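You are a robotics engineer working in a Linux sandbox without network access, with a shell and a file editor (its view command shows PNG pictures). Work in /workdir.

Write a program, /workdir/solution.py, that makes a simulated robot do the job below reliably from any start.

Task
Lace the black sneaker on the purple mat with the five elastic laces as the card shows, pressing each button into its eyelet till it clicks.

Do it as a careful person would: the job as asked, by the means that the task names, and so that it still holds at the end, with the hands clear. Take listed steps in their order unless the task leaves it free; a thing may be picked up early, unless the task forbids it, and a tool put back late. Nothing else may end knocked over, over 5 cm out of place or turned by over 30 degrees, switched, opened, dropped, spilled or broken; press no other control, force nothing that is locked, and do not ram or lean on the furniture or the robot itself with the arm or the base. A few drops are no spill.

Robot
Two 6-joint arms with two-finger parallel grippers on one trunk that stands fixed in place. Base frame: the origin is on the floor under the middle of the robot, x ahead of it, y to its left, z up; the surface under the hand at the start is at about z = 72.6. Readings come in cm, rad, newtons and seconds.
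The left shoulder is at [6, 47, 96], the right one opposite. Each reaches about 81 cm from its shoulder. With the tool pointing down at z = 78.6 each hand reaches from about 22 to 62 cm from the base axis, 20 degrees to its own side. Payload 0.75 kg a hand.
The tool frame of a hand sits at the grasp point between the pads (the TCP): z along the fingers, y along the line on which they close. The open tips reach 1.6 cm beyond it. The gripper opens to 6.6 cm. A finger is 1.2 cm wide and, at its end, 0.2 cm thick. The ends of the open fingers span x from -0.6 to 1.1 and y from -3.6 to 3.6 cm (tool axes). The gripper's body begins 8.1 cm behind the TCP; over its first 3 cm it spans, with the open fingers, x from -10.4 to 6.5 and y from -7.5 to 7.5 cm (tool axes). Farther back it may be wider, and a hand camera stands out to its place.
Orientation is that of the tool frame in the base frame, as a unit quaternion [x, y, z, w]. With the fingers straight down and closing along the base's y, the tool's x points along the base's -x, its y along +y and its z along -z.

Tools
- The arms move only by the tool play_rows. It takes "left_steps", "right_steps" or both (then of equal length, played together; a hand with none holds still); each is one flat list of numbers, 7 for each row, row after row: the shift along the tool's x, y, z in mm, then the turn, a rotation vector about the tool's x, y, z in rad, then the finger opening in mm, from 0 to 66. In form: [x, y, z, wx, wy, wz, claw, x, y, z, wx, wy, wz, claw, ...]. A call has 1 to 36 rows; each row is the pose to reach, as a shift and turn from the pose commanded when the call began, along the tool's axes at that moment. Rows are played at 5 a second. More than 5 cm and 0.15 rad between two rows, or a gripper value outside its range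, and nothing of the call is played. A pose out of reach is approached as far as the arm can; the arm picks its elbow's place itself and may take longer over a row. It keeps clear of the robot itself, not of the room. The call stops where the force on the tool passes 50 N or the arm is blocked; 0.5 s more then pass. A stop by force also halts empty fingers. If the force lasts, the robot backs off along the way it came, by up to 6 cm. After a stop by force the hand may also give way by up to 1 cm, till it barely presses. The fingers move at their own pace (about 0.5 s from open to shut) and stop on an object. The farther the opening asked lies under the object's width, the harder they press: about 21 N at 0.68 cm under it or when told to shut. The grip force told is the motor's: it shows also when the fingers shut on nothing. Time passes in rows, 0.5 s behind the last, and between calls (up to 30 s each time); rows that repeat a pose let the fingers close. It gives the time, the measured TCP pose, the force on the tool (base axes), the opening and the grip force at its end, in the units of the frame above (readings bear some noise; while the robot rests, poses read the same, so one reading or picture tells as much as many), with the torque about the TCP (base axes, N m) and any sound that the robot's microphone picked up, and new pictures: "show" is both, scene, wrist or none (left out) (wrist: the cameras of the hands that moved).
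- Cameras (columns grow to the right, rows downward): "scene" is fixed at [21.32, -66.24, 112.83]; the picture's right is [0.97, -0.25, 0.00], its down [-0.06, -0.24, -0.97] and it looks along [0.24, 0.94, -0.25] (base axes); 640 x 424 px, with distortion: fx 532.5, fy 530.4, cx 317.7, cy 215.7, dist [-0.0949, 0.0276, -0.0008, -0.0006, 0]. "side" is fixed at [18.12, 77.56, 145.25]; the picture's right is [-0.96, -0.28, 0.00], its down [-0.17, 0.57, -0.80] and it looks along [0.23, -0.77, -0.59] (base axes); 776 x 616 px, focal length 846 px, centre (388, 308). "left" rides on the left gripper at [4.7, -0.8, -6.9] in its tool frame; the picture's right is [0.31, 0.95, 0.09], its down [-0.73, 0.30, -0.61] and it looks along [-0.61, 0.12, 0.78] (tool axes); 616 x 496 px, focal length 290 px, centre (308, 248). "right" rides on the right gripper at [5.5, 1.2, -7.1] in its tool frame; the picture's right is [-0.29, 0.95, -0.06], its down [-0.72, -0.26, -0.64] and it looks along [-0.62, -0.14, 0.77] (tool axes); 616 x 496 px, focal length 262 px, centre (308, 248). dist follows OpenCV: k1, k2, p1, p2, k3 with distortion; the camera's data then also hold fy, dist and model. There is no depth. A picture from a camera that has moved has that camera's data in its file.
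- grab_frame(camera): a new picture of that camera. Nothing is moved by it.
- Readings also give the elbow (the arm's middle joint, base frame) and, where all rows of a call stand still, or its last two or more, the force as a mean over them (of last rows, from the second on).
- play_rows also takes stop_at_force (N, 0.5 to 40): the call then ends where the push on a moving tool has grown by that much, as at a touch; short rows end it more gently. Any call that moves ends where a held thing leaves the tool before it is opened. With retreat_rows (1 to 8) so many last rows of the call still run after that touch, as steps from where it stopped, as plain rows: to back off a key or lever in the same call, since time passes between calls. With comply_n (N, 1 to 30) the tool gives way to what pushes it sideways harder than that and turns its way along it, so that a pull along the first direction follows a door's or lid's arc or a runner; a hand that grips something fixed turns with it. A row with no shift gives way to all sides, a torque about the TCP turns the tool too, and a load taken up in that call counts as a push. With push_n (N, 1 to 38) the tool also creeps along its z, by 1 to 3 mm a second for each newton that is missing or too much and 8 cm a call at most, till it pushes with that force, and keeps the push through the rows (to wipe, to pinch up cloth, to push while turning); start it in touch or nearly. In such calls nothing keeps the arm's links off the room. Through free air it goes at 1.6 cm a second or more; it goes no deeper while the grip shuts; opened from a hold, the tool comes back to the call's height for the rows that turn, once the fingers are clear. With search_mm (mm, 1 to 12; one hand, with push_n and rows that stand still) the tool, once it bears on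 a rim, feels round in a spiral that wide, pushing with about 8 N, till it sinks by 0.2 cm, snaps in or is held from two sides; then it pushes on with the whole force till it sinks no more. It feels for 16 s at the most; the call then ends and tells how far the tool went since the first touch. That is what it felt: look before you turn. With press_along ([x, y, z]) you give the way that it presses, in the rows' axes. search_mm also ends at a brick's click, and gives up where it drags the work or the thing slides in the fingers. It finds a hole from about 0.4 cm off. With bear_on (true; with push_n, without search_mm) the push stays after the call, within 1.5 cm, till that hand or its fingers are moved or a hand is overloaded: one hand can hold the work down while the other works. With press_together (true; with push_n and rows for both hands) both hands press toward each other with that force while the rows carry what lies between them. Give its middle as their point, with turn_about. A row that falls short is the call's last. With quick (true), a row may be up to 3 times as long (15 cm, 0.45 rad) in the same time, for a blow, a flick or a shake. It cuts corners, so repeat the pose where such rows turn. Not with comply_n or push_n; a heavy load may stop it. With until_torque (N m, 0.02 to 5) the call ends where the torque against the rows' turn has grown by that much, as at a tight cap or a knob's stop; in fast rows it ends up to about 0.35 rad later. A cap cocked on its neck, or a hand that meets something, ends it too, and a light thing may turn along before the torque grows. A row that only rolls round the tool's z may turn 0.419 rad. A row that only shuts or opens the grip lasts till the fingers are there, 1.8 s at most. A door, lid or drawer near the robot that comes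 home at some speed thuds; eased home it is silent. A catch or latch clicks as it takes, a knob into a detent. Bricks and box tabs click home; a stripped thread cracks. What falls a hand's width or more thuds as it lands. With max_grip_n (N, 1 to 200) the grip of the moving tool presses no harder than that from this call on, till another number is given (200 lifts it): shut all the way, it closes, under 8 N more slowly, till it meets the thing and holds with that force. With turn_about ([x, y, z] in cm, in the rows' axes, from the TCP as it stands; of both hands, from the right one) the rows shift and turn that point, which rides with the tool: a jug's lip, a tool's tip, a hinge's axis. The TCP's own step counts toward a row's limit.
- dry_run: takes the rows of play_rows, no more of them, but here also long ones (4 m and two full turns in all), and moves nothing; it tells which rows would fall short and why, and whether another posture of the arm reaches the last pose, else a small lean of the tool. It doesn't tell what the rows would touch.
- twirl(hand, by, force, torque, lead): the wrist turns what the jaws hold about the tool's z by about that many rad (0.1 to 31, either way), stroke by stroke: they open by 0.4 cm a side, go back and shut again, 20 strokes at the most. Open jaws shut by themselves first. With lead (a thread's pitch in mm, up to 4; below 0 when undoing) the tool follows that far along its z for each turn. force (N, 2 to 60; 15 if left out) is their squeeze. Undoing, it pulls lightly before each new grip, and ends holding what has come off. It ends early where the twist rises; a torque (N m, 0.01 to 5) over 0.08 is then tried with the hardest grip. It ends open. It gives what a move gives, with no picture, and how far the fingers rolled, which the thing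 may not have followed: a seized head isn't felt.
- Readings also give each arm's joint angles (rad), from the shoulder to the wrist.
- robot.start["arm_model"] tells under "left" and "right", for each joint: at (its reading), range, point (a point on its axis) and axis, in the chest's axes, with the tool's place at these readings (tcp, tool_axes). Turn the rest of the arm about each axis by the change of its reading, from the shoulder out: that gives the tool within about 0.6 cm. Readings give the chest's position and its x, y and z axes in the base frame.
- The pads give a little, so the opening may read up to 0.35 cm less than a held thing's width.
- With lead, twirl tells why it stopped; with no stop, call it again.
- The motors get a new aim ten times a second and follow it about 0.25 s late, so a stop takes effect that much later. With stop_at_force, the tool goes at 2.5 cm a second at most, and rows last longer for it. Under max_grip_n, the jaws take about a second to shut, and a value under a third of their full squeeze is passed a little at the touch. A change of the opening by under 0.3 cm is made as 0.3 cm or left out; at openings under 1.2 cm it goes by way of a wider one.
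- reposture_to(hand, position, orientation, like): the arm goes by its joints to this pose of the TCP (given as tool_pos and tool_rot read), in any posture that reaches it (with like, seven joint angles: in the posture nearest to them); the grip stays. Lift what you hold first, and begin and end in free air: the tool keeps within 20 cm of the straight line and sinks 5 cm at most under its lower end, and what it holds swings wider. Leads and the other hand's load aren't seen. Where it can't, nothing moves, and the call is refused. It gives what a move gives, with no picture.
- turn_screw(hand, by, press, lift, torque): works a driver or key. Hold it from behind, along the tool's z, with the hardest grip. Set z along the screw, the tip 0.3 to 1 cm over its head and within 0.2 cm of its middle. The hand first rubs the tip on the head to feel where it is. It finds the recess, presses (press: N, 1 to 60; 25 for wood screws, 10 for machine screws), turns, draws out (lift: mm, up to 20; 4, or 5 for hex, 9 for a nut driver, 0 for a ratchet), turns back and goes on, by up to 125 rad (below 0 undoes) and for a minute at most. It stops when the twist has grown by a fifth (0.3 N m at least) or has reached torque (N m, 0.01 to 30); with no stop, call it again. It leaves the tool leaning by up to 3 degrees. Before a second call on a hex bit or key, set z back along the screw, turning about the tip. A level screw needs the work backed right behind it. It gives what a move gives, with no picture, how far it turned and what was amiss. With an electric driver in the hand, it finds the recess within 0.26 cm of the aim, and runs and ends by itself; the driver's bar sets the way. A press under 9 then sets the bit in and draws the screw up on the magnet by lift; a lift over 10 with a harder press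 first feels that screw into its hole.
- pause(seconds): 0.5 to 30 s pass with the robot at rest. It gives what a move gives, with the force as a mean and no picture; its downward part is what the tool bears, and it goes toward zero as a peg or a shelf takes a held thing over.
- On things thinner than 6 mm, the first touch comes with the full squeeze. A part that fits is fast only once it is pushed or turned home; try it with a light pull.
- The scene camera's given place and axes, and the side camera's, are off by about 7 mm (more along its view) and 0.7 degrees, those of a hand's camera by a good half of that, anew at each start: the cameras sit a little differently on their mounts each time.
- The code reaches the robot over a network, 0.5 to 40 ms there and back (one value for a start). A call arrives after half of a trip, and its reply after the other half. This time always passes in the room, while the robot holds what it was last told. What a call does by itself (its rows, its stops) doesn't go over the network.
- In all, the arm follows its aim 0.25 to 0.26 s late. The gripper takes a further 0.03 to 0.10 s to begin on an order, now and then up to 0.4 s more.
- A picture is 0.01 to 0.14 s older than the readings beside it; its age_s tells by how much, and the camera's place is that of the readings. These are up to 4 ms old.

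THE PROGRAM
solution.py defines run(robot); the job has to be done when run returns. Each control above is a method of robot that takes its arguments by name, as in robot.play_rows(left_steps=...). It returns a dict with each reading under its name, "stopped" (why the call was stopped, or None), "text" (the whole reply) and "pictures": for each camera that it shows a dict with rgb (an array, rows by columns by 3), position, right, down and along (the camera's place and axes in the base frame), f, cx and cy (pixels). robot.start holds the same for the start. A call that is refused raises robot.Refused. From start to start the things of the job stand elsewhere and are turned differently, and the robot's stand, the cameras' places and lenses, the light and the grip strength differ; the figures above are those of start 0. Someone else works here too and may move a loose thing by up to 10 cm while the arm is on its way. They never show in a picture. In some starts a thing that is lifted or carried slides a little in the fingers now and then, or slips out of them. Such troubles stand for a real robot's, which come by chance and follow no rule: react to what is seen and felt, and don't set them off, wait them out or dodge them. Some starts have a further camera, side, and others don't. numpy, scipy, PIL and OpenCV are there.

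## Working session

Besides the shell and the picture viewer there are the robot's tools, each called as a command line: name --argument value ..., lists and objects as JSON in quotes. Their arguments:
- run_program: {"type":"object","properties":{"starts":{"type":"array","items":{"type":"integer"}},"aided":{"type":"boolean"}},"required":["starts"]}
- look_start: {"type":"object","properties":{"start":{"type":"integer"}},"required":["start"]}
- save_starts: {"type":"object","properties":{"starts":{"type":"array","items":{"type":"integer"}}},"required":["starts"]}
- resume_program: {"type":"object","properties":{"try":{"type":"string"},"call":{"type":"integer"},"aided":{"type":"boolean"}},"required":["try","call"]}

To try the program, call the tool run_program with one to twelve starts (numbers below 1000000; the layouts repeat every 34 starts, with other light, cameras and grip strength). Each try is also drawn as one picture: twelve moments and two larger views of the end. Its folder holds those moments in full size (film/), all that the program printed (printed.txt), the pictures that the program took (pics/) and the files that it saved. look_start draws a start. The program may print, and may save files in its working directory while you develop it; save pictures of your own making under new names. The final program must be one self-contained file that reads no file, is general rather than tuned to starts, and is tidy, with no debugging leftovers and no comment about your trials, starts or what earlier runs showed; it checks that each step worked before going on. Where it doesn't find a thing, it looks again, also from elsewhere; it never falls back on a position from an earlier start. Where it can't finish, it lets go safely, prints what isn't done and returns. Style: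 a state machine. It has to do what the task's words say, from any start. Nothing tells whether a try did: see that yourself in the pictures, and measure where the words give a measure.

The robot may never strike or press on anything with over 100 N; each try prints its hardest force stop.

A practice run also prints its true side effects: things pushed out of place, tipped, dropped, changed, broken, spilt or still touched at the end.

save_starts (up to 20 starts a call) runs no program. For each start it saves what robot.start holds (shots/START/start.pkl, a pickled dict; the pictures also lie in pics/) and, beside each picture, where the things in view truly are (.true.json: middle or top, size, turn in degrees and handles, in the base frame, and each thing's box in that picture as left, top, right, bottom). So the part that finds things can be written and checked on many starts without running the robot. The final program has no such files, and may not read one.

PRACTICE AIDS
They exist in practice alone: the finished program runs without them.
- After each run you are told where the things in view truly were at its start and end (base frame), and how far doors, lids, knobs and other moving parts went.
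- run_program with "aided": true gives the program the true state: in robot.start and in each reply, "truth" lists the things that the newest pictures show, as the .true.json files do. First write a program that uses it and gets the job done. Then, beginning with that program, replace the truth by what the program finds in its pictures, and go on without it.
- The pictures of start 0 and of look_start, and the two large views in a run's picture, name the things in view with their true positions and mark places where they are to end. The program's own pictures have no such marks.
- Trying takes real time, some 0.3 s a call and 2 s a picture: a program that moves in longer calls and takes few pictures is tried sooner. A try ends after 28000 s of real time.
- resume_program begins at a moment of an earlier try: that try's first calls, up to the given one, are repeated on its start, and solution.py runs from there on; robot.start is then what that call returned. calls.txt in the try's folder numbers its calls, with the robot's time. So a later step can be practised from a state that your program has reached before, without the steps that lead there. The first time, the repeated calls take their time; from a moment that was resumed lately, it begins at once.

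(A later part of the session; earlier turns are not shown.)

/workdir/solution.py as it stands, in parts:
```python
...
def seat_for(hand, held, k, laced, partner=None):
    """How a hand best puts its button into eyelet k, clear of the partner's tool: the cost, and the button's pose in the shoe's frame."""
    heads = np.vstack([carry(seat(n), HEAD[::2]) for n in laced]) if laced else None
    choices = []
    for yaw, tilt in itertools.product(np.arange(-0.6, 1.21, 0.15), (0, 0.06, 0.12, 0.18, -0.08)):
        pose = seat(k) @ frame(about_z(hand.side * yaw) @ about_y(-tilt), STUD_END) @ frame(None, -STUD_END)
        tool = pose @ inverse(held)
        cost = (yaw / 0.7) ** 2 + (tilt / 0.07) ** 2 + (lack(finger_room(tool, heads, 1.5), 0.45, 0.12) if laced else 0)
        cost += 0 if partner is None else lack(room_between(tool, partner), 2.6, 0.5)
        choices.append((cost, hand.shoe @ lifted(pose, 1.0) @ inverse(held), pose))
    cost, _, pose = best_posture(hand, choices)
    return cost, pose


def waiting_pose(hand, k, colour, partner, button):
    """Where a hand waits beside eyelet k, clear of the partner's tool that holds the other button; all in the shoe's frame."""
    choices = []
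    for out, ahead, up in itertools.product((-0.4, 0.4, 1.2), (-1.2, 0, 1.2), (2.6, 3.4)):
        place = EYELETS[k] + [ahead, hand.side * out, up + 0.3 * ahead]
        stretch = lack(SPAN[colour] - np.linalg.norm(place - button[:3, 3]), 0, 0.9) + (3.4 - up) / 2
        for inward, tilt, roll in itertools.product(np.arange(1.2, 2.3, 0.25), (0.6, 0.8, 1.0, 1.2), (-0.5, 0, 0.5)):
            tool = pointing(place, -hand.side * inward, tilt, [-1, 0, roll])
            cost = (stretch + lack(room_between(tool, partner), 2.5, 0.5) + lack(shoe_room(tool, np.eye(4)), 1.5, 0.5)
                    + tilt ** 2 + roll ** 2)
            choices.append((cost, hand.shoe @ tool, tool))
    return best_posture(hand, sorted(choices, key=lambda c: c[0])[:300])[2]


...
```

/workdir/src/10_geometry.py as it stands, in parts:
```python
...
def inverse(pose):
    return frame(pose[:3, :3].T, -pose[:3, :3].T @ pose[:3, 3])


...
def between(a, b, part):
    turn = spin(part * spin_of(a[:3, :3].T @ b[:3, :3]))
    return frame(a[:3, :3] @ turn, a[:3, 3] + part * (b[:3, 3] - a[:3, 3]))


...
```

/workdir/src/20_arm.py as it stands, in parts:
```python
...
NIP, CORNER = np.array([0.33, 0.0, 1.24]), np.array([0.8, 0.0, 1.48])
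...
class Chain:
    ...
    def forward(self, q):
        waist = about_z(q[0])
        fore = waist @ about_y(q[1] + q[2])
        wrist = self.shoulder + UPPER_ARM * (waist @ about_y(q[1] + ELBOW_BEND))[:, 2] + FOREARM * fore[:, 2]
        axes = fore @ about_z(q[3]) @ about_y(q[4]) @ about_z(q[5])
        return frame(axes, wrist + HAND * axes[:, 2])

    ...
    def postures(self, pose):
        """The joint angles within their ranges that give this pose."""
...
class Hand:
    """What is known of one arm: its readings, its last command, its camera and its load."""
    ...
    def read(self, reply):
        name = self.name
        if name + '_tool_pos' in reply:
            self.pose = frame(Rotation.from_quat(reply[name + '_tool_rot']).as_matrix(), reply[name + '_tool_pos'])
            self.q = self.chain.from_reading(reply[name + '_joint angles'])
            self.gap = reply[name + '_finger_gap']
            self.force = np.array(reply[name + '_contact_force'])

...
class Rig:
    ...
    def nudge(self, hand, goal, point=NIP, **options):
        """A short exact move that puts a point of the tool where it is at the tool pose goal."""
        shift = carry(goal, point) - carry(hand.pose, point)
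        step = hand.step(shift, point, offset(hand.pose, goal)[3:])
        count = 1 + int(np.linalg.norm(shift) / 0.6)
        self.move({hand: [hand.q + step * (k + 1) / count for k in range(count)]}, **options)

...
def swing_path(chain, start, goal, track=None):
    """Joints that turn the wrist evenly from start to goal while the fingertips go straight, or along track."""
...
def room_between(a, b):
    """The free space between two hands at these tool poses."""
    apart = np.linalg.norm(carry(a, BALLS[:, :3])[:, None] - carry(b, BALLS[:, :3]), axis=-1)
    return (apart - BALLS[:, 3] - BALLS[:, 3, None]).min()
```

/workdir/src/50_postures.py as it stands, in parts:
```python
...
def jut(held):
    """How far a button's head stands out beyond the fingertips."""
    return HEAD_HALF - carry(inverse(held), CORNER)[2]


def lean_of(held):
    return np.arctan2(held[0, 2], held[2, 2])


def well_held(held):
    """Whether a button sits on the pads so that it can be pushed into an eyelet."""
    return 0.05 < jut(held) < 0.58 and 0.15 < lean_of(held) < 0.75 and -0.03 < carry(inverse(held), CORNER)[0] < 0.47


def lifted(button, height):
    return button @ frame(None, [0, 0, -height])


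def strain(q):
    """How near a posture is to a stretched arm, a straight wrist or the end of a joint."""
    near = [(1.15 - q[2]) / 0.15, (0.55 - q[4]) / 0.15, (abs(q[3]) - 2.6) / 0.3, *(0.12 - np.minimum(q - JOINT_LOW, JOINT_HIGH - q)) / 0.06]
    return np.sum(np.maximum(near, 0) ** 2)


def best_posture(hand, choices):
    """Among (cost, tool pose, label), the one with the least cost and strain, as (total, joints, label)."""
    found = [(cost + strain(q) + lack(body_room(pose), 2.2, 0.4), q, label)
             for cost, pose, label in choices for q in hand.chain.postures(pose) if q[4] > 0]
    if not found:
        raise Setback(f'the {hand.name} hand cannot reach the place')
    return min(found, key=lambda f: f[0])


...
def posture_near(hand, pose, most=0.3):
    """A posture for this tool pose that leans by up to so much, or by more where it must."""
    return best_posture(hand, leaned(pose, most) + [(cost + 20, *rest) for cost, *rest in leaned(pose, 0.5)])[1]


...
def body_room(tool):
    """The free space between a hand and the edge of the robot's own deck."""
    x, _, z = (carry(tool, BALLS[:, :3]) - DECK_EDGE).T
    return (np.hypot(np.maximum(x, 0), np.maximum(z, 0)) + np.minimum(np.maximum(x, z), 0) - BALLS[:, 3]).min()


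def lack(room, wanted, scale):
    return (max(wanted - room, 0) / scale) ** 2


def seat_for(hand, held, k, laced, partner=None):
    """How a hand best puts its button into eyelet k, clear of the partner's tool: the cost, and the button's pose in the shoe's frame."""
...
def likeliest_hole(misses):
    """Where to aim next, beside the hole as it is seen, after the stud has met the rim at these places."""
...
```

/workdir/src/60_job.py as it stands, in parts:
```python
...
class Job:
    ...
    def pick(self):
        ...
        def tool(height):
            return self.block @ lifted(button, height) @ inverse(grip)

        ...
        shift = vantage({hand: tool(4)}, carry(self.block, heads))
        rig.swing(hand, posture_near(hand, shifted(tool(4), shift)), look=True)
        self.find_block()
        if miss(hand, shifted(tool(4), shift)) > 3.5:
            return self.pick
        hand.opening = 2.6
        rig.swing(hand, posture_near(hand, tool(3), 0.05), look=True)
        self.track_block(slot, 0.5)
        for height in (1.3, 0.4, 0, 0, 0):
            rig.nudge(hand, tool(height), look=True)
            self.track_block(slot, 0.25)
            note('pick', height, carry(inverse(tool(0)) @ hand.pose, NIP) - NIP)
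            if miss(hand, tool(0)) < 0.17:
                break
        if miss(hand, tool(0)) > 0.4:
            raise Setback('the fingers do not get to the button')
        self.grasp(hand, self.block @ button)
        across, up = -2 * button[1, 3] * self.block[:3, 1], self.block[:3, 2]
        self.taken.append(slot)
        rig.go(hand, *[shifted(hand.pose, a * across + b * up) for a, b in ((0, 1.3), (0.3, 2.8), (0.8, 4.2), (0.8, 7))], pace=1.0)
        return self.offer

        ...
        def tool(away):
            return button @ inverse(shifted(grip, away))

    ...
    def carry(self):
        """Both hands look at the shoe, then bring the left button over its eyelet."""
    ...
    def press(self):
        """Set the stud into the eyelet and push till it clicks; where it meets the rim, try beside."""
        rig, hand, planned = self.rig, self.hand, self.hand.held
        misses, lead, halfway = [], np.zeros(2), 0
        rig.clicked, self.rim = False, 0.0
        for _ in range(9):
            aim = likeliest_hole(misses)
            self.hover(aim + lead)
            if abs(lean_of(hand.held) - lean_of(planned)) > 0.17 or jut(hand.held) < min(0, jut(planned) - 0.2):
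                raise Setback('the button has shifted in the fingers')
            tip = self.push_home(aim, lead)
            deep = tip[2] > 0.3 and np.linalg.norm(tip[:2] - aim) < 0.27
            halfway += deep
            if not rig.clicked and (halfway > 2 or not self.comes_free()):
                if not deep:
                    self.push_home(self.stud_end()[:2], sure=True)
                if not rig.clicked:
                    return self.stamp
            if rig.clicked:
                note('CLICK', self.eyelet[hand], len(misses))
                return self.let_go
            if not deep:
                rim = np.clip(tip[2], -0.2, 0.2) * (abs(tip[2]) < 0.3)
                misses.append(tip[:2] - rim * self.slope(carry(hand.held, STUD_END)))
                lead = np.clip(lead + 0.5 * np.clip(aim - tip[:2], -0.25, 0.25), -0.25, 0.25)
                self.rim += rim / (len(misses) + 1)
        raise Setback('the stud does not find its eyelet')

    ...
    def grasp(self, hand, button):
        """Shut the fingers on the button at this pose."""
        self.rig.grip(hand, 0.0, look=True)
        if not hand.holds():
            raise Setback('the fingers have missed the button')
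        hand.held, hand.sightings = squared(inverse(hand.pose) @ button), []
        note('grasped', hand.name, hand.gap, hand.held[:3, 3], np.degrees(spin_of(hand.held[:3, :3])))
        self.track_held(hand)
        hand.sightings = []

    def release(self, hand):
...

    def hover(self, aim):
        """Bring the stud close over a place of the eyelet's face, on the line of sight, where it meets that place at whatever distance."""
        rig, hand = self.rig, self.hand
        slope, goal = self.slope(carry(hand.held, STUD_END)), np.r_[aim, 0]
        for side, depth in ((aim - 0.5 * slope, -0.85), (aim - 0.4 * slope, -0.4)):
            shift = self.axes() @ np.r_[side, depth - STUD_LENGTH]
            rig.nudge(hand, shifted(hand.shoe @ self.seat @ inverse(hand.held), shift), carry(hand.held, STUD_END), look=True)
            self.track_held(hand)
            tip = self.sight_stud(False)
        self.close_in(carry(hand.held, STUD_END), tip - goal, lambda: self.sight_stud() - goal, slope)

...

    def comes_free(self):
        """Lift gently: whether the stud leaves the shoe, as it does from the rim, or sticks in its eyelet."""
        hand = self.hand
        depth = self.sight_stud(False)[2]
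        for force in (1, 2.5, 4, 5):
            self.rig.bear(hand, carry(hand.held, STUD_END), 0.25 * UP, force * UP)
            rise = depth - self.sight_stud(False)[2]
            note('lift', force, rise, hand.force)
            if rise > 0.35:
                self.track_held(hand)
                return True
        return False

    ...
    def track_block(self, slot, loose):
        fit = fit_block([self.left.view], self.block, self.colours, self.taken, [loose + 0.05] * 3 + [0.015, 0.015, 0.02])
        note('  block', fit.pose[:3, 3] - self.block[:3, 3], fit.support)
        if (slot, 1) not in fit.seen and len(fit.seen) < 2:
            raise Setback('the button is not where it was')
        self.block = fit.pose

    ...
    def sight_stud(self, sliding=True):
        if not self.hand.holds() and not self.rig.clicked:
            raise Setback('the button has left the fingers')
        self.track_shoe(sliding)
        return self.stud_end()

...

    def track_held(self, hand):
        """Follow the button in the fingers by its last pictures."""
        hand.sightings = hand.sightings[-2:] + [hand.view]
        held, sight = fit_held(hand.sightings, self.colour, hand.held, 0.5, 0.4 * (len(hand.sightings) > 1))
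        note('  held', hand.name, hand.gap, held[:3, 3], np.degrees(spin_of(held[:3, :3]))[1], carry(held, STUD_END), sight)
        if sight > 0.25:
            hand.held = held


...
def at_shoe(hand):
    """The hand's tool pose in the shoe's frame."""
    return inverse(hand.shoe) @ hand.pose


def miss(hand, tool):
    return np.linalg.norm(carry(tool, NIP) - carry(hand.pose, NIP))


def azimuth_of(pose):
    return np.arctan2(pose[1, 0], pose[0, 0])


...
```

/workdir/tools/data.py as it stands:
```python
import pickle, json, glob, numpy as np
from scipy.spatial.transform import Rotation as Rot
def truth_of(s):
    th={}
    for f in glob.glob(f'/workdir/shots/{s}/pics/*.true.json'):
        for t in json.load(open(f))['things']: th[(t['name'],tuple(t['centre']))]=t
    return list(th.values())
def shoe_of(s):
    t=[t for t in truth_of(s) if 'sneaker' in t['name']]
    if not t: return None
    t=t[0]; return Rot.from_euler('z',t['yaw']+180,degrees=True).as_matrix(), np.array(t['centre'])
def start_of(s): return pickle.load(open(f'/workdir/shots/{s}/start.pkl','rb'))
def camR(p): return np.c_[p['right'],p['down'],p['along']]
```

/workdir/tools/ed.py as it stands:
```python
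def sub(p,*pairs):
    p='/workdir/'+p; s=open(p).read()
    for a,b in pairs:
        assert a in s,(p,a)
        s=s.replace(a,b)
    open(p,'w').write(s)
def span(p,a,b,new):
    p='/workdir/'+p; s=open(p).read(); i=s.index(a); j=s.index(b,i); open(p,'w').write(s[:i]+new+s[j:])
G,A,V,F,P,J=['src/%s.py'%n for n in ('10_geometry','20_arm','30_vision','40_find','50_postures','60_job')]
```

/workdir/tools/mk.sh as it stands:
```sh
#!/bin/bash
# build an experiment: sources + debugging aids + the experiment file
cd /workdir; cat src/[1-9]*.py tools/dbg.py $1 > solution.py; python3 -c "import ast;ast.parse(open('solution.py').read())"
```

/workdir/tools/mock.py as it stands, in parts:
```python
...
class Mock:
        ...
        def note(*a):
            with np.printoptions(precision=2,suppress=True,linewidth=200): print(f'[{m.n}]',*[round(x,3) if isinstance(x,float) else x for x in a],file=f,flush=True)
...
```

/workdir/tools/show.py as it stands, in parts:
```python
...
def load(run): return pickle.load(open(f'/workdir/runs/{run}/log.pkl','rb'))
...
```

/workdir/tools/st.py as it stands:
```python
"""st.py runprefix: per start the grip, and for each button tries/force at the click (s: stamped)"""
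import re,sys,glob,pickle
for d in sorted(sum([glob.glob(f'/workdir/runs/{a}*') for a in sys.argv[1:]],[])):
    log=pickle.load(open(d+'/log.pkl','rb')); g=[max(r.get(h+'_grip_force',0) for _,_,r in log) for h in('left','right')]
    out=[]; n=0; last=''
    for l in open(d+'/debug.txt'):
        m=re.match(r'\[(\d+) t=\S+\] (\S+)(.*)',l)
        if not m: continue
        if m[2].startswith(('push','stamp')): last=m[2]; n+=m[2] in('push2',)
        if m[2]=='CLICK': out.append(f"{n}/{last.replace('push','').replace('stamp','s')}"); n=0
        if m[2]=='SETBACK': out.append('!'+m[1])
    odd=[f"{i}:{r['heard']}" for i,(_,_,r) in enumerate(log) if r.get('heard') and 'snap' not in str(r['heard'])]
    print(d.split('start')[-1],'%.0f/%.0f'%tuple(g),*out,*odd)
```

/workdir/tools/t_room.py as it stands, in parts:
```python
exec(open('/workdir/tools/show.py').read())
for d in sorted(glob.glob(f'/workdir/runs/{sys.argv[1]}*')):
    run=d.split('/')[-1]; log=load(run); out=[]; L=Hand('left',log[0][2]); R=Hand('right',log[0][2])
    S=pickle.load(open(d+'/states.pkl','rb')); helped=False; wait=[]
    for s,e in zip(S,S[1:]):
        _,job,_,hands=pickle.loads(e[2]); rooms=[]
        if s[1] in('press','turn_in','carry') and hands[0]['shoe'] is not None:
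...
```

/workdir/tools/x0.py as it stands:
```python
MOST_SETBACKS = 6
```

View /workdir/view/a.png

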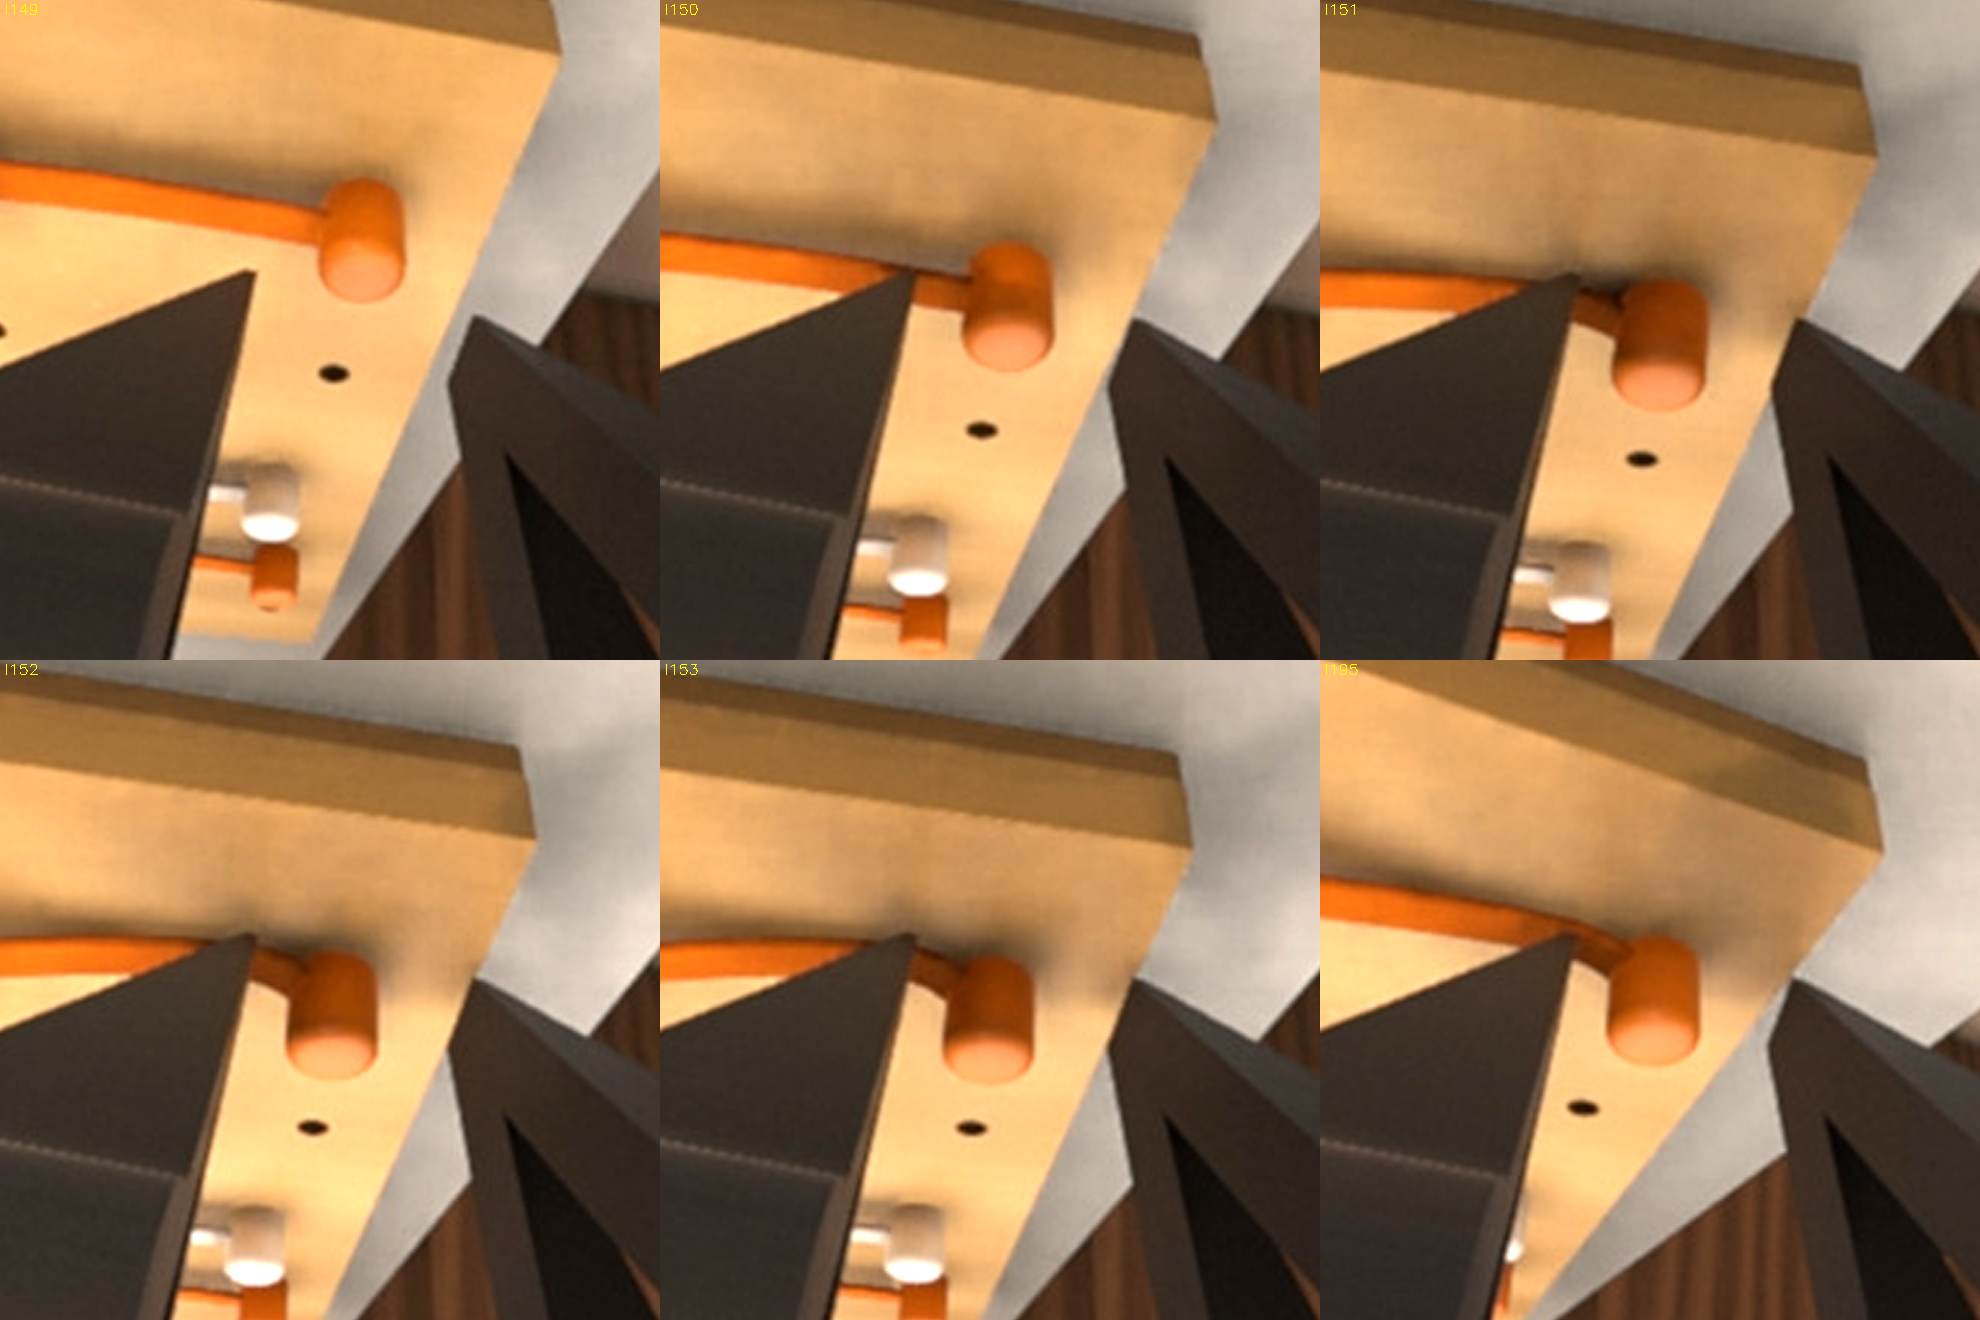

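```bash
cd /workdir && cat > /tmp/e.py <<'EOF'
exec(open('/workdir/tools/ed.py').read())
sub(J,
("""    def track_held(self, hand):
        \"\"\"Follow the button in the fingers by its last pictures.\"\"\"""",
"""    def track_held(self, hand, swivel=0.4):
        \"\"\"Follow the button in the fingers by its last pictures.\"\"\""""),
("hand.held, 0.5, 0.4 * (len(hand.sightings) > 1))", "hand.held, swivel * (len(hand.sightings) > 1))"),
("""        for _ in range(9):
            aim = likeliest_hole(misses)
            self.hover(aim + lead)
""","""        for attempt in range(9):
            aim = likeliest_hole(misses)
            self.hover(aim + lead, 0.4 if attempt else 0)
"""),
("    def hover(self, aim):","    def hover(self, aim, swivel):"),
("""            self.track_held(hand)
            tip = self.sight_stud(False)
""","""            self.track_held(hand, swivel)
            tip = self.sight_stud(False)
"""),
("(halfway > 2 or not self.comes_free())","(halfway > 2 or not self.comes_free((1, 2.5) if deep else (1, 2.5, 4, 5)))"),
("    def comes_free(self):","    def comes_free(self, forces):"),
("        for force in (1, 2.5, 4, 5):\n","        for force in forces:\n"),
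("""        for height in (1.3, 0.4, 0, 0, 0):
            rig.nudge(hand, tool(height), look=True)
            self.track_block(slot, 0.25)
            note('pick', height, carry(inverse(tool(0)) @ hand.pose, NIP) - NIP)
            if miss(hand, tool(0)) < 0.17:
                break
        if miss(hand, tool(0)) > 0.4:
""","""        floor = 0.0
        for height in (1.3, 0.4, 0, 0, 0):
            before = self.block
            rig.nudge(hand, tool(height + floor), look=True)
            self.track_block(slot, 0.25)
            dragged = height == 0 and np.linalg.norm((self.block - before) @ button[:, 3]) > 0.15
            floor = 0.18 if dragged else floor
            note('pick', height, carry(inverse(tool(0)) @ hand.pose, NIP) - NIP, floor)
            if miss(hand, tool(floor)) < 0.17:
                break
        if miss(hand, tool(floor)) > 0.4:
"""))
sub(P,
("""    return 0.05 < jut(held) < 0.58 and 0.15 < lean_of(held) < 0.75 and -0.03 < carry(inverse(held), CORNER)[0] < 0.47
""","""    on_pads = 0.05 < jut(held) < 0.58 and -0.03 < carry(inverse(held), CORNER)[0] < 0.47 and abs(held[1, 3]) < 0.13
    return on_pads and 0.15 < lean_of(held) < 0.75
"""))
EOF
python3 /tmp/e.py; tools/mk.sh tools/x0.py; python3 tools/t_room.py 031; grep -h "help" runs/031*/debug.txt | awk '{print $4,$5}' | tr '\n' ';'
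```

```text
100 wait [1.5 1.8] t8 4.6/2.2 p8 6.2/4.1
70 wait [1.6 2.4] t8 3.8/4.8 p8 3.1/4.0 t9 3.7/4.9 p9 2.9/3.9
72 wait [1.3 0.9] t8 5.1/3.3 p8 5.8/3.8 t9 3.0/1.3 p9 2.7/1.5
75 wait [0.6 1.2] t8 4.3/3.9 p8 4.3/4.0 t8 1.0/0.3 p8 4.1/3.7 t8 4.6/4.4 p8 3.5/3.3 t9 4.5/4.5 p9 3.3/3.5
77 wait [2.  1.8] t8 5.6/3.4 p8 5.9/3.8 t9 5.6/3.4 p9 5.3/3.1
79 wait [1.2 1.6] t8 0.2/0.2 p8 3.1/3.8 t9 3.9/4.1 p9 2.5/2.7
94 wait [2.2 1.3] t8 4.4/3.9 p8 4.2/3.8 t8 5.2/4.6 p8 4.3/4.1 t9 4.9/3.9 p9 3.9/3.1
95 wait [0.4 1.5] t8 4.1/3.4 p8 5.1/4.0 t9 4.1/3.8 p9 4.0/3.9
96 wait [1.9 3. ] t8 -0.7/0.0 t8 -0.3/0.3 t8 -0.1/0.6 t8 0.6/1.0 p8 1.6/2.4
97 wait [2.  1.9] t8 4.1/4.7 p8 3.5/4.0 t9 4.1/4.5 p9 3.6/3.8
98 wait [1.4 1.3] t8 3.7/4.4 p8 3.3/3.9 t9 3.6/4.4 p9 2.0/2.7
99 wait [1.9 0.8] t8 4.2/3.4 p8 4.4/3.7 t9 5.2/3.6 p9 4.5/3.1
1.319 2.319;1.086 1.086;0.402 0.402;0.821 1.898;2.644 2.688;0.829 1.445;2.504 2.504;0.952 0.952;1.342 1.342;0.646 1.211;4.785 4.785;1.265 1.265;1.322 1.322;1.945 1.945;1.671 1.671;0.75 1.022;1.221 1.221;1.092 1.092;0.784 1.451;1.443 1.443;0.834 0.848;0.451 0.451;
```

```bash
cd /workdir && cat tools/show.py tools/lib.py | head -60; cat > tools/t_turn.py <<'EOF'
exec(open('/workdir/tools/show.py').read())
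for d in sorted(sum([glob.glob(f'/workdir/runs/{a}*') for a in sys.argv[1:]],[])):
    run=d.split('/')[-1]; log=load(run); out=[]; L=Hand('left',log[0][2]); R=Hand('right',log[0][2])
    S=pickle.load(open(d+'/states.pkl','rb'))
    for s in S:
        _,job,_,hands=pickle.loads(s[2])
        if s[1]=='turn_in' and job.get('helper'):
            for H,h in zip((L,R),hands): vars(H).update(h)
            k=job['eyelet']['@right']
            seat_=seat_for(R,R.held,k,job['laced'],at_shoe(L))[1]
            goal=R.shoe@lifted(seat_,2.6)@inverse(R.held)
            path=swing_path(R.chain,R.q,posture_near(R,goal,0.05))
            a=[room_between(at_shoe(L),inverse(R.shoe)@R.chain.forward(q)) for q in [R.q]+path]
            b=[room_between(at_shoe(L),inverse(R.shoe)@between(R.pose,goal,t)) for t in np.linspace(0,1,12)]
            out.append('%d: %.1f %.1f %.1f | %.1f q%s'%(k,a[0],min(a),a[-1],min(b),(path[-1]-R.q)[3:].round(1)))
    print(run[9:],*out,sep='   ')
EOF
python3 tools/t_turn.py 031 029
```

```text
exec(open('/workdir/tools/lib.py').read())
from plot import grid
def load(run): return pickle.load(open(f'/workdir/runs/{run}/log.pkl','rb'))
def pic(log,i,h):
    p=dict(log[i][2]['pictures'][h])
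    if p['rgb'].ndim<3: p['rgb']=np.ascontiguousarray(cv2.imdecode(p['rgb'],1)[...,::-1])
    return p
def view_at(log,i,h,fix=None):
    H=Hand(h,log[0][2])
    for j in range(i+1): H.read(log[j][2])
    if fix is not None: H.camera_fix=fix
    H.view=View(pic(log,i,h),H); return H
def fixof(run,h): return pickle.loads(pickle.load(open(f'/workdir/runs/{run}/states.pkl','rb'))[-1][2])[3][h=='right']['camera_fix']
def camfix(log,h,idx=(0,1,2)): return find_camera_fix([view_at(log,i,h).view for i in idx])[0]
def crop(view,centre,r,k,bodies=(),label='',gain=1.0):
    c=np.round(centre).astype(int)
    M=np.array([[k,0,(r-c[0]+0.5)*k-0.5],[0,k,(r-c[1]+0.5)*k-0.5]],float)
    im=cv2.warpAffine(np.clip(view.rgb*float(gain),0,255).astype(np.uint8),M,(2*r*k,2*r*k),flags=cv2.INTER_CUBIC)
    for pts,col in bodies:
        uv=view.project(pts)*k+M[:,2]
        cv2.polylines(im,[np.round(cv2.convexHull(uv.astype(np.float32))*16).astype(np.int32)],True,col,1,cv2.LINE_AA,4)
    cv2.putText(im,label,(4,14),0,0.5,(255,255,0)); return im
def trace(log,h):
    """per call: (i, q, q_cmd, tau, pose, cmd)"""
    H=Hand(h,log[0][2]); cmd=H.pose; out=[]
    for i,(name,kw,rep) in enumerate(log):
        if not i: continue
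        if h+'_steps' in kw and name=='play_rows':
            r=np.array(kw[h+'_steps'][-7:]); cmd=cmd@frame(spin(r[3:6]),r[:3]/10)
        if name=='reposture_to' and kw['hand']==h: cmd=frame(Rotation.from_quat(kw['orientation']).as_matrix(),kw['position'])
        if h+'_tool_pos' not in rep: continue
        H.read(rep); P=H.chain.postures(cmd)
        qc=min(P,key=lambda q:abs(q-H.q).sum()) if P else H.q*np.nan; J=H.chain.jacobian(H.q)
        out.append((i,H.q,qc,J[:3].T@H.force/100+J[3:].T@np.array(rep[h+'_wrist_torque']),H.pose,cmd))
    return out
def snap(run,call):
    S=[s for s in pickle.load(open(f'/workdir/runs/{run}/states.pkl','rb')) if s[0]<=call][-1]; _,job,rig,hands=pickle.loads(S[2]); return job,dict(zip(('left','right'),hands))
import sys,time,os,re; sys.path.insert(0,'/workdir/tools')
from data import *
exec(''.join(open(f).read() for f in sorted(glob.glob('/workdir/src/[1-9]*.py'))))
np.set_printoptions(precision=3,suppress=True,linewidth=170)
note=lambda *a:None
103
107
114
85
86
87
88
89
90
91
92
93
100   8: 2.8 2.8 5.4 | 2.6 q[ 1.9 -0.2 -2.7]
70   8: 3.6 3.6 5.7 | 3.6 q[ 1.3 -0.2 -1.9]   9: 3.4 3.4 5.8 | 3.4 q[ 1.5 -0.2 -1.8]
72   8: 1.5 1.5 5.2 | 1.4 q[ 1.2 -0.1 -2.2]   9: 1.5 1.5 5.2 | 1.5 q[ 1.  -0.2 -1.6]
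75   8: 1.8 1.8 5.3 | 1.8 q[ 2.  -0.1 -2.8]   8: 4.3 -1.0 5.1 | 4.3 q[-5.7 -0.1 -0.2]   8: 3.7 3.7 4.6 | 3.8 q[ 0.3  0.1 -0.1]   9: 2.4 2.4 5.5 | 2.3 q[ 1.9 -0.2 -2.3]
77   8: 2.3 2.3 5.3 | 2.3 q[ 1.9 -0.2 -2.5]   9: 2.1 2.1 4.8 | 2.1 q[ 1.8 -0.2 -2.2]
79   8: 1.8 -0.4 5.4 | 1.8 q[-3.3 -0.1 -3.1]   9: 2.1 2.1 4.9 | 2.1 q[ 1.7 -0.2 -2.1]
94   8: 1.8 1.8 5.4 | 1.8 q[ 1.4 -0.1 -2.2]   8: 4.4 4.4 5.2 | 4.4 q[ 0.3  0.1 -0.3]   9: 1.3 1.3 5.0 | 1.3 q[ 1.6 -0.1 -2. ]
95   8: 2.5 2.5 5.3 | 2.5 q[ 1.1 -0.2 -2.1]   9: 3.0 3.0 5.7 | 2.9 q[ 1.4 -0.2 -1.8]
96   8: 3.0 -0.6 5.5 | 2.8 q[-3.3 -0.  -3.1]   8: 0.1 -0.3 5.4 | 0.1 q[-1.8 -0.  -1.8]   8: 0.4 0.1 5.1 | 0.4 q[-1.6 -0.1 -1.6]   8: 0.6 0.5 4.7 | 0.4 q[-1.4 -0.1 -1.5]
97   8: 3.5 3.5 5.7 | 3.5 q[ 1.5 -0.1 -2.3]   9: 3.4 3.4 5.7 | 3.4 q[ 1.9 -0.  -2.2]
98   8: 2.2 2.2 5.4 | 2.2 q[ 2.  -0.1 -2.7]   9: 1.9 1.9 4.9 | 1.9 q[ 1.9 -0.1 -2.3]
99   8: 1.1 1.1 5.2 | 1.1 q[ 1.  -0.3 -1.6]   9: 1.1 1.1 4.9 | 1.1 q[ 1.2 -0.3 -1.6]
```

```bash
cd /workdir && cat > /tmp/t.py <<'EOF'
exec(open('/workdir/tools/show.py').read())
for d in sorted(sum([glob.glob(f'/workdir/runs/{a}*') for a in sys.argv[1:]],[])):
    run=d.split('/')[-1]; out=[]
    S=pickle.load(open(d+'/states.pkl','rb'))
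    for s,e in zip(S,S[1:]):
        _,job,_,hands=pickle.loads(s[2]); h2=pickle.loads(e[2])[3]
        if s[1]=='turn_in' and job['eyelet']['@right']>=8:
            out.append('%d: %s>%s'%(job['eyelet']['@right'],hands[1]['q'][3:].round(1),h2[1]['q'][3:].round(1)))
    print(run[9:],hands[1]['shoe'][:2,3].round(0),round(np.degrees(azimuth_of(hands[1]['shoe']))),*out)
EOF
python3 /tmp/t.py 031 029 026 | sed -E 's/  +/ /g; s/\[ /[/g'
```

```text
68 [46. 1.] 3 8: [0.5 0.7 0.5]>[-0.4 0.6 1.9] 9: [0.6 0.8 0.4]>[2.1 0.5 -1.7]
69 [40. -6.] -3
71 [40. -15.] -7 8: [0.8 0.6 0. ]>[2.5 0.5 -2.2] 9: [0.9 0.6 -0. ]>[2.5 0.5 -1.9]
73 [44. -1.] 9 8: [0.6 0.9 0.3]>[-0. 0.5 1.4] 9: [0.5 0.7 0.3]>[1.6 0.5 -1.2]
74 [43. -11.] 4 8: [0.7 0.7 -0. ]>[2.2 0.5 -2.1] 9: [0.8 0.7 -0.1]>[2.3 0.5 -1.9]
76 [43. -5.] 0 8: [0.6 0.7 0.3]>[-0.7 0.6 2.3] 9: [0.6 0.6 0.3]>[2.5 0.4 -2. ]
78 [41. -5.] -2 8: [0.8 0.6 0.2]>[2.5 0.5 -2.3] 9: [0.8 0.6 0.2]>[2.4 0.4 -1.7]
80 [39. 3.] 20 8: [0.5 0.9 0.2]>[-0.1 0.5 1.4] 9: [0.5 0.7 0.2]>[1.5 0.4 -1.1]
81 [45. -11.] -4 8: [0.7 0.7 0.1]>[1.9 0.5 -2. ] 9: [0.7 0.7 0.1]>[2.4 0.4 -1.9]
82 [47. 1.] 11 8: [0.5 0.8 0.3]>[-0.2 0.6 1.5] 9: [0.4 0.8 0.4]>[0.4 0.5 0.8]
83 [42. -6.] 0 8: [0.7 0.7 0.2]>[-2.6 0.4 -2.8] 9: [0.7 0.7 0.2]>[2.7 0.4 -2.3]
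84 [43. -9.] 5 8: [0.8 0.7 -0. ]>[2.3 0.5 -2.1] 9: [0.8 0.7 -0. ]>[2. 0.5 -1.5]
103 [40. -5.] 0 8: [0.6 0.8 0.3]>[-0.7 0.5 2.3] 9: [0.6 0.8 0.3]>[2.6 0.5 -2.2]
107 [44. -0.] 9 8: [0.5 0.7 0.3]>[-0.1 0.5 1.5] 9: [0.5 0.6 0.3]>[1.8 0.4 -1.5]
114 [40. 3.] 20 8: [0.5 0.7 0.3]>[-0.1 0.5 1.4] 9: [0.5 0.7 0.2]>[1.8 0.5 -1.5]
85 [43. 2.] 12 8: [0.5 0.7 0.4]>[-0.1 0.6 1.5] 9: [0.5 0.7 0.4]>[1.5 0.5 -1.2]
86 [40. -8.] 1 8: [0.7 0.6 0.1]>[-0.7 0.5 2.3] 9: [0.7 0.6 0.2]>[2.7 0.4 -2.1]
87 [48. -12.] 3 8: [0.8 0.8 -0. ]>[1.7 0.5 -1.4] 9: [0.8 0.7 -0.1]>[2. 0.6 -1.5]
88 [45. -4.] -1 8: [0.6 0.7 0.4]>[-0. 0.5 1.6] 9: [0.6 0.7 0.4]>[1.9 0.5 -1.5]
89 [48. -17.] 0 8: [0.8 0.8 -0.1]>[2. 0.6 -1.7] 9: [0.8 0.7 -0.1]>[2.1 0.5 -1.5]
90 [44. -7.] -2 8: [0.6 0.7 0.3]>[-0.5 0.5 2. ] 9: [0.6 0.7 0.3]>[2.2 0.4 -1.7]
91 [44. -2.] 7 8: [0.6 0.7 0.3]>[-0. 0.5 1.5] 9: [0.6 0.6 0.3]>[2. 0.5 -1.6]
92 [41. -9.] -4 8: [0.7 0.7 0.2]>[-0.7 0.5 2.3] 9: [0.8 0.6 0.2]>[2.6 0.5 -2.1]
93 [41. 2.] 15 8: [0.5 0.6 0.3]>[0. 0.5 1.4] 9: [0.6 0.6 0.2]>[1.4 0.5 -1.1]
100 [40. -6.] -7 8: [0.8 0.7 0.3]>[2.6 0.5 -2.4] 9: [0.8 0.7 0.2]>[-2.8 0.4 -2.4]
70 [42. -16.] -2 8: [0.8 0.7 -0.1]>[2.1 0.5 -1.9] 9: [0.8 0.7 -0. ]>[2.3 0.5 -1.8]
72 [42. 2.] 8 8: [0.6 0.7 0.4]>[1.8 0.5 -1.8] 9: [0.5 0.7 0.4]>[0.3 0.5 1.1]
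75 [43. -6.] -2 8: [0.6 0.6 0.3]>[2.7 0.5 -2.5] 8: [3. 0.7 -2.7]>[-2.8 0.6 -2.8] 8: [-3. 0.4 -2.7]>[-2.7 0.5 -2.8] 9: [0.6 0.6 0.3]>[2.6 0.5 -2.1]
77 [43. -5.] 1 8: [0.7 0.7 0.2]>[2.7 0.5 -2.3] 9: [0.7 0.7 0.2]>[2.6 0.5 -2.1]
79 [40. -5.] -3 8: [0.7 0.6 0.3]>[-2.5 0.5 -2.9] 9: [0.7 0.6 0.3]>[2.5 0.4 -1.9]
94 [45. -7.] 2 8: [0.6 0.6 0.2]>[2. 0.5 -1.9] 8: [2.3 0.5 -2.1]>[2.6 0.7 -2.5] 9: [0.6 0.6 0.2]>[2.3 0.5 -1.8]
95 [42. -5.] 9 8: [0.7 0.7 0.2]>[1.7 0.5 -1.8] 9: [0.7 0.7 0.2]>[2. 0.5 -1.6]
96 [39. -7.] -4 8: [0.7 0.6 0.3]>[-0.8 0.5 -1. ] 8: [-0.8 0.6 -1.1]>[-1. 0.6 -1.2] 8: [-1. 0.6 -1.2]>[-1.2 0.6 -1.3] 8: [-1.1 0.6 -1.4]>[-2.6 0.5 -2.8]
97 [43. -16.] -9 8: [0.8 0.6 0.1]>[2.3 0.5 -2.2] 9: [0.8 0.6 0.1]>[2.7 0.6 -2.2]
98 [40. -6.] -1 8: [0.7 0.6 0.3]>[2.6 0.6 -2.4] 9: [0.7 0.6 0.2]>[2.5 0.5 -1.9]
99 [45. -3.] 16 8: [0.6 0.8 0.2]>[1.7 0.5 -1.5] 9: [0.6 0.8 0.2]>[1.8 0.6 -1.4]
```

```bash
cd /workdir && cat > /tmp/t.py <<'EOF'
exec(open('/workdir/tools/show.py').read())
from collections import defaultdict
M=defaultdict(list); Q=defaultdict(list)
for d in sorted(sum([glob.glob(f'/workdir/runs/{a}*') for a in sys.argv[1:]],[])):
    run=d.split('/')[-1]; log=load(run); S=pickle.load(open(d+'/states.pkl','rb'))
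    for h in ('left','right'):
        H=Hand(h,log[0][2]); qs=[]
        for l in log: H.read(l[2]); qs.append(H.q)
        qs=np.array(qs)
        for s,e in zip(S,S[1:]):
            if e[0]>s[0]:
                M[s[1],h].append(abs(np.diff(qs[s[0]:e[0]+1,3])).max()); Q[s[1],h].append(qs[e[0],3])
for k in M: print(k,np.percentile(M[k],[50,90,97,100]).round(1),np.percentile(Q[k],[0,5,50,95,100]).round(1))
EOF
python3 /tmp/t.py 031 029
```

```text
('calibrate', 'left') [0.1 0.1 0.1 0.1] [-0.1 -0.1 -0.1  0.   0. ]
('survey', 'left') [0.  0.1 0.1 0.1] [-0.1 -0.1 -0.1 -0.1 -0.1]
('locate_block', 'left') [0.  0.1 0.1 0.1] [-0.1 -0.1 -0.1 -0.1 -0. ]
('pick', 'left') [0.5 0.6 0.7 0.9] [-0.5 -0.4  0.4  0.6  0.7]
('offer', 'left') [0.6 0.8 0.9 1. ] [-0.2 -0.2 -0.2 -0.2 -0.1]
('catch', 'left') [0.3 0.3 1.  2.7] [-0.4 -0.4 -0.4 -0.4 -0.2]
('carry', 'left') [0.9 1.1 1.2 1.4] [-0.1  0.2  0.6  0.8  1.1]
('press', 'left') [0.  0.1 0.1 0.2] [-0.1 -0.1  0.4  0.8  1.1]
('let_go', 'left') [0.4 0.9 1.  1.3] [-0.1 -0.1 -0.1 -0.1  0. ]
('turn_in', 'left') [0. 0. 0. 0.] [-0.1 -0.1 -0.1  0.6  0.8]
('stamp', 'left') [0. 0. 0. 0.] [-0.1 -0.1 -0.1  0.8  0.8]
('calibrate', 'right') [0.1 0.1 0.1 0.1] [0.  0.  0.1 0.1 0.1]
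('survey', 'right') [0.  0.1 0.1 0.1] [0.1 0.1 0.1 0.1 0.1]
('locate_block', 'right') [0. 0. 0. 0.] [0.1 0.1 0.1 0.1 0.1]
('pick', 'right') [0. 0. 0. 0.] [0.1 0.1 0.1 0.1 0.1]
('offer', 'right') [0.  0.  0.1 0.5] [0.1 0.1 0.1 0.1 0.2]
('catch', 'right') [2.7 2.7 2.7 2.8] [0.4 0.4 0.4 0.4 2.8]
('carry', 'right') [0.2 0.3 0.4 0.5] [0.4 0.5 0.7 0.8 0.9]
('press', 'right') [0.  0.1 0.1 0.1] [-3.  -1.   0.6  2.5  3. ]
('let_go', 'right') [0.5 1.7 2.3 2.6] [0.1 0.1 0.1 0.8 0.9]
('turn_in', 'right') [0.8 1.  1.2 3. ] [-2.8 -1.  -0.6  2.6  2.7]
('stamp', 'right') [0.  0.1 0.1 0.1] [-2.7 -1.   1.9  2.4  2.5]
('inspect', 'left') [0. 0. 0. 0.] [-0.1 -0.1 -0.1 -0.1 -0.1]
('inspect', 'right') [0.2 0.2 0.2 0.3] [-0.2 -0.1 -0.1  0.   0. ]
('recover', 'left') [0.  0.7 0.7 0.8] [-0.2 -0.2 -0.1  0.4  0.4]
('regrip', 'left') [0.9 1.1 1.1 1.1] [-0.4 -0.4 -0.4 -0.1 -0.1]
('recover', 'right') [0.  1.7 2.7 2.7] [-3.  -1.7  0.1  2.5  3. ]
('regrip', 'right') [0.3 0.3 0.3 0.3] [0.1 0.1 0.1 0.4 0.4]
('steady', 'left') [0. 0. 0. 0.] [-0.   0.1  0.5  0.8  0.8]
('steady', 'right') [0. 0. 0. 0.] [0.5 0.6 0.7 0.8 0.8]
```

```bash
cd /workdir && cat > /tmp/t.py <<'EOF'
exec(open('/workdir/tools/show.py').read())
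from collections import defaultdict
M=defaultdict(list); Q=defaultdict(list)
for d in sorted(sum([glob.glob(f'/workdir/runs/{a}*') for a in sys.argv[1:]],[])):
    run=d.split('/')[-1]; log=load(run); S=pickle.load(open(d+'/states.pkl','rb'))
    for h in ('left','right'):
        H=Hand(h,log[0][2]); qs=[]
        for l in log: H.read(l[2]); qs.append(H.q)
        qs=np.array(qs)
        for s,e in zip(S,S[1:]):
            if e[0]>s[0]:
                M[s[1],h].append(abs(np.diff(qs[s[0]:e[0]+1,3]+qs[s[0]:e[0]+1,5])).max())
print({k:round(max(M[k]),1) for k in M if max(M[k])>1.5})
EOF
python3 /tmp/t.py 031 029
cat > /tmp/e.py <<'EOF'
exec(open('/workdir/tools/ed.py').read())
sub(P,("""    found = [(cost + strain(q) + lack(body_room(pose), 2.2, 0.4), q, label)
""","""    found = [(cost + strain(q) + lack(body_room(pose), 2.2, 0.4) + 10 * rolls_round(hand.q, q), q, label)
"""),
("def best_posture(","""def rolls_round(start, goal):
    \"\"\"Whether the hand has to roll the long way round between two postures.\"\"\"
    return abs(goal[3] + goal[5] - start[3] - start[5]) > 4.7


def best_posture("""))
EOF
python3 /tmp/e.py; python3 tools/t_turn.py 031
```

```text
{('calibrate', 'left'): np.float64(1.9), ('pick', 'left'): np.float64(2.2), ('catch', 'left'): np.float64(3.2), ('let_go', 'left'): np.float64(1.5), ('calibrate', 'right'): np.float64(1.9), ('catch', 'right'): np.float64(3.3), ('let_go', 'right'): np.float64(3.8), ('turn_in', 'right'): np.float64(3.1), ('recover', 'right'): np.float64(3.2)}
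100   8: 2.8 2.8 5.4 | 2.6 q[ 1.9 -0.2 -2.7]
70   8: 3.6 3.6 5.7 | 3.6 q[ 1.3 -0.2 -1.9]   9: 3.4 3.4 5.8 | 3.4 q[ 1.5 -0.2 -1.8]
72   8: 1.5 1.5 5.2 | 1.4 q[ 1.2 -0.1 -2.2]   9: 1.5 1.5 5.2 | 1.5 q[ 1.  -0.2 -1.6]
75   8: 1.8 1.8 5.3 | 1.8 q[ 2.  -0.1 -2.8]   8: 4.3 4.3 5.2 | 4.3 q[-0.2  0.1  0. ]   8: 3.7 3.7 4.6 | 3.8 q[ 0.3  0.1 -0.1]   9: 2.4 2.4 5.5 | 2.3 q[ 1.9 -0.2 -2.3]
77   8: 2.3 2.3 5.3 | 2.3 q[ 1.9 -0.2 -2.5]   9: 2.1 2.1 4.8 | 2.1 q[ 1.8 -0.2 -2.2]
79   8: 1.8 1.8 5.4 | 1.8 q[ 2.   0.  -2.9]   9: 2.1 2.1 4.9 | 2.1 q[ 1.7 -0.2 -2.1]
94   8: 1.8 1.8 5.4 | 1.8 q[ 1.4 -0.1 -2.2]   8: 4.4 4.4 5.2 | 4.4 q[ 0.3  0.1 -0.3]   9: 1.3 1.3 5.0 | 1.3 q[ 1.6 -0.1 -2. ]
95   8: 2.5 2.5 5.3 | 2.5 q[ 1.1 -0.2 -2.1]   9: 3.0 3.0 5.7 | 2.9 q[ 1.4 -0.2 -1.8]
96   8: 3.0 3.0 5.5 | 3.0 q[ 2.   0.1 -2.8]   8: 0.1 -0.3 5.4 | 0.1 q[-1.8 -0.  -1.8]   8: 0.4 0.1 5.1 | 0.4 q[-1.6 -0.1 -1.6]   8: 0.6 0.5 4.7 | 0.4 q[-1.4 -0.1 -1.5]
97   8: 3.5 3.5 5.7 | 3.5 q[ 1.5 -0.1 -2.3]   9: 3.4 3.4 5.7 | 3.4 q[ 1.9 -0.  -2.2]
98   8: 2.2 2.2 5.4 | 2.2 q[ 2.  -0.1 -2.7]   9: 1.9 1.9 4.9 | 1.9 q[ 1.9 -0.1 -2.3]
99   8: 1.1 1.1 5.2 | 1.1 q[ 1.  -0.3 -1.6]   9: 1.1 1.1 4.9 | 1.1 q[ 1.2 -0.3 -1.6]
```

```bash
cd /workdir && python3 tools/st.py 031; grep -h SETBACK runs/031*/debug.txt | cut -d']' -f2 | sort | uniq -c
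```

```text
100 34/34 2/26 1/22 1/s20 2/30 !153 !167 !181 1/14 1/18 1/22 1/22 1/18 1/18
70 32/32 1/26 1/22 1/14 1/22 1/18 2/22 1/22 1/18 2/18 1/14
72 21/21 1/14 1/s8 1/14 1/18 1/14 1/14 1/14 1/10 1/10 1/18
75 29/29 1/10 !80 !116 8/s8 1/14 1/14 !320 6/10 1/10 1/10 1/14 1/6 1/10
77 34/34 1/14 1/18 1/14 1/18 1/10 1/14 1/10 1/14 1/10 1/10
79 31/31 1/22 1/38 1/26 3/34 1/26 1/26 1/30 1/26 1/26 1/22
94 27/27 1/14 !62 4/s14 1/10 4/14 1/14 1/14 1/14 1/14 1/14 1/14
95 31/31 2/18 1/18 1/14 1/22 1/14 1/18 1/18 1/22 1/14 2/18
96 22/22 1/26 !39 !41 !43 3/34 !93 !107 !121
97 28/28 1/14 1/14 1/14 1/14 1/14 2/18 1/10 1/22 1/14 1/14
98 34/34 1/18 1/18 1/18 1/18 1/18 1/10 2/14 1/18 1/18 1/14
99 34/34 2/18 1/18 1/18 3/s20 1/14 1/s20 1/18 1/22 1/22 2/s14
      1  SETBACK a move was stopped (stopped in row 4 (right hand): the arm was blocked (hand on the other arm); the commanded pose is now the measured one)
      2  SETBACK a move was stopped (stopped in row 8 (right hand): the arm was blocked (hand on the other arm); the commanded pose is now the measured one)
      1  SETBACK the button has come out of its eyelet
      3  SETBACK the button has shifted in the fingers
      3  SETBACK the button is not where it was
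      3  SETBACK the fingers do not get to the button
```

```bash
cd /workdir && cat > /tmp/e.py <<'EOF'
exec(open('/workdir/tools/ed.py').read())
sub(P,("lack(room_between(tool, partner), 2.5, 0.5)","lack(room_between(tool, partner), 2.2, 0.5)"),
("lack(room_between(tool, partner), 2.6, 0.5)","lack(room_between(tool, partner), 2.4, 0.5)"))
EOF
python3 /tmp/e.py; tools/mk.sh tools/x0.py; time python3 tools/mock.py 0 | tail -5
cat > tools/final.sh <<'EOF'
#!/bin/bash
# build the final program: the sources without the notes
cd /workdir; cat src/[1-9]*.py | grep -v -E '^\s*note\(' | python3 -c "import sys;print(sys.stdin.read().rstrip())" > solution.py; python3 -c "import ast;ast.parse(open('solution.py').read())"; grep -c note solution.py; wc solution.py
EOF
chmod +x tools/final.sh
```

```text
All ten buttons have clicked and are seen in their eyelets.
0 calls 205 t 436 sat [4, 8, 3, 9, 2, 6, 1, 7, 0, 5] room 0.6 2.8 stretch 1.40 cpu 44
real	0m44.040s
user	0m44.071s
sys	0m0.403s
```

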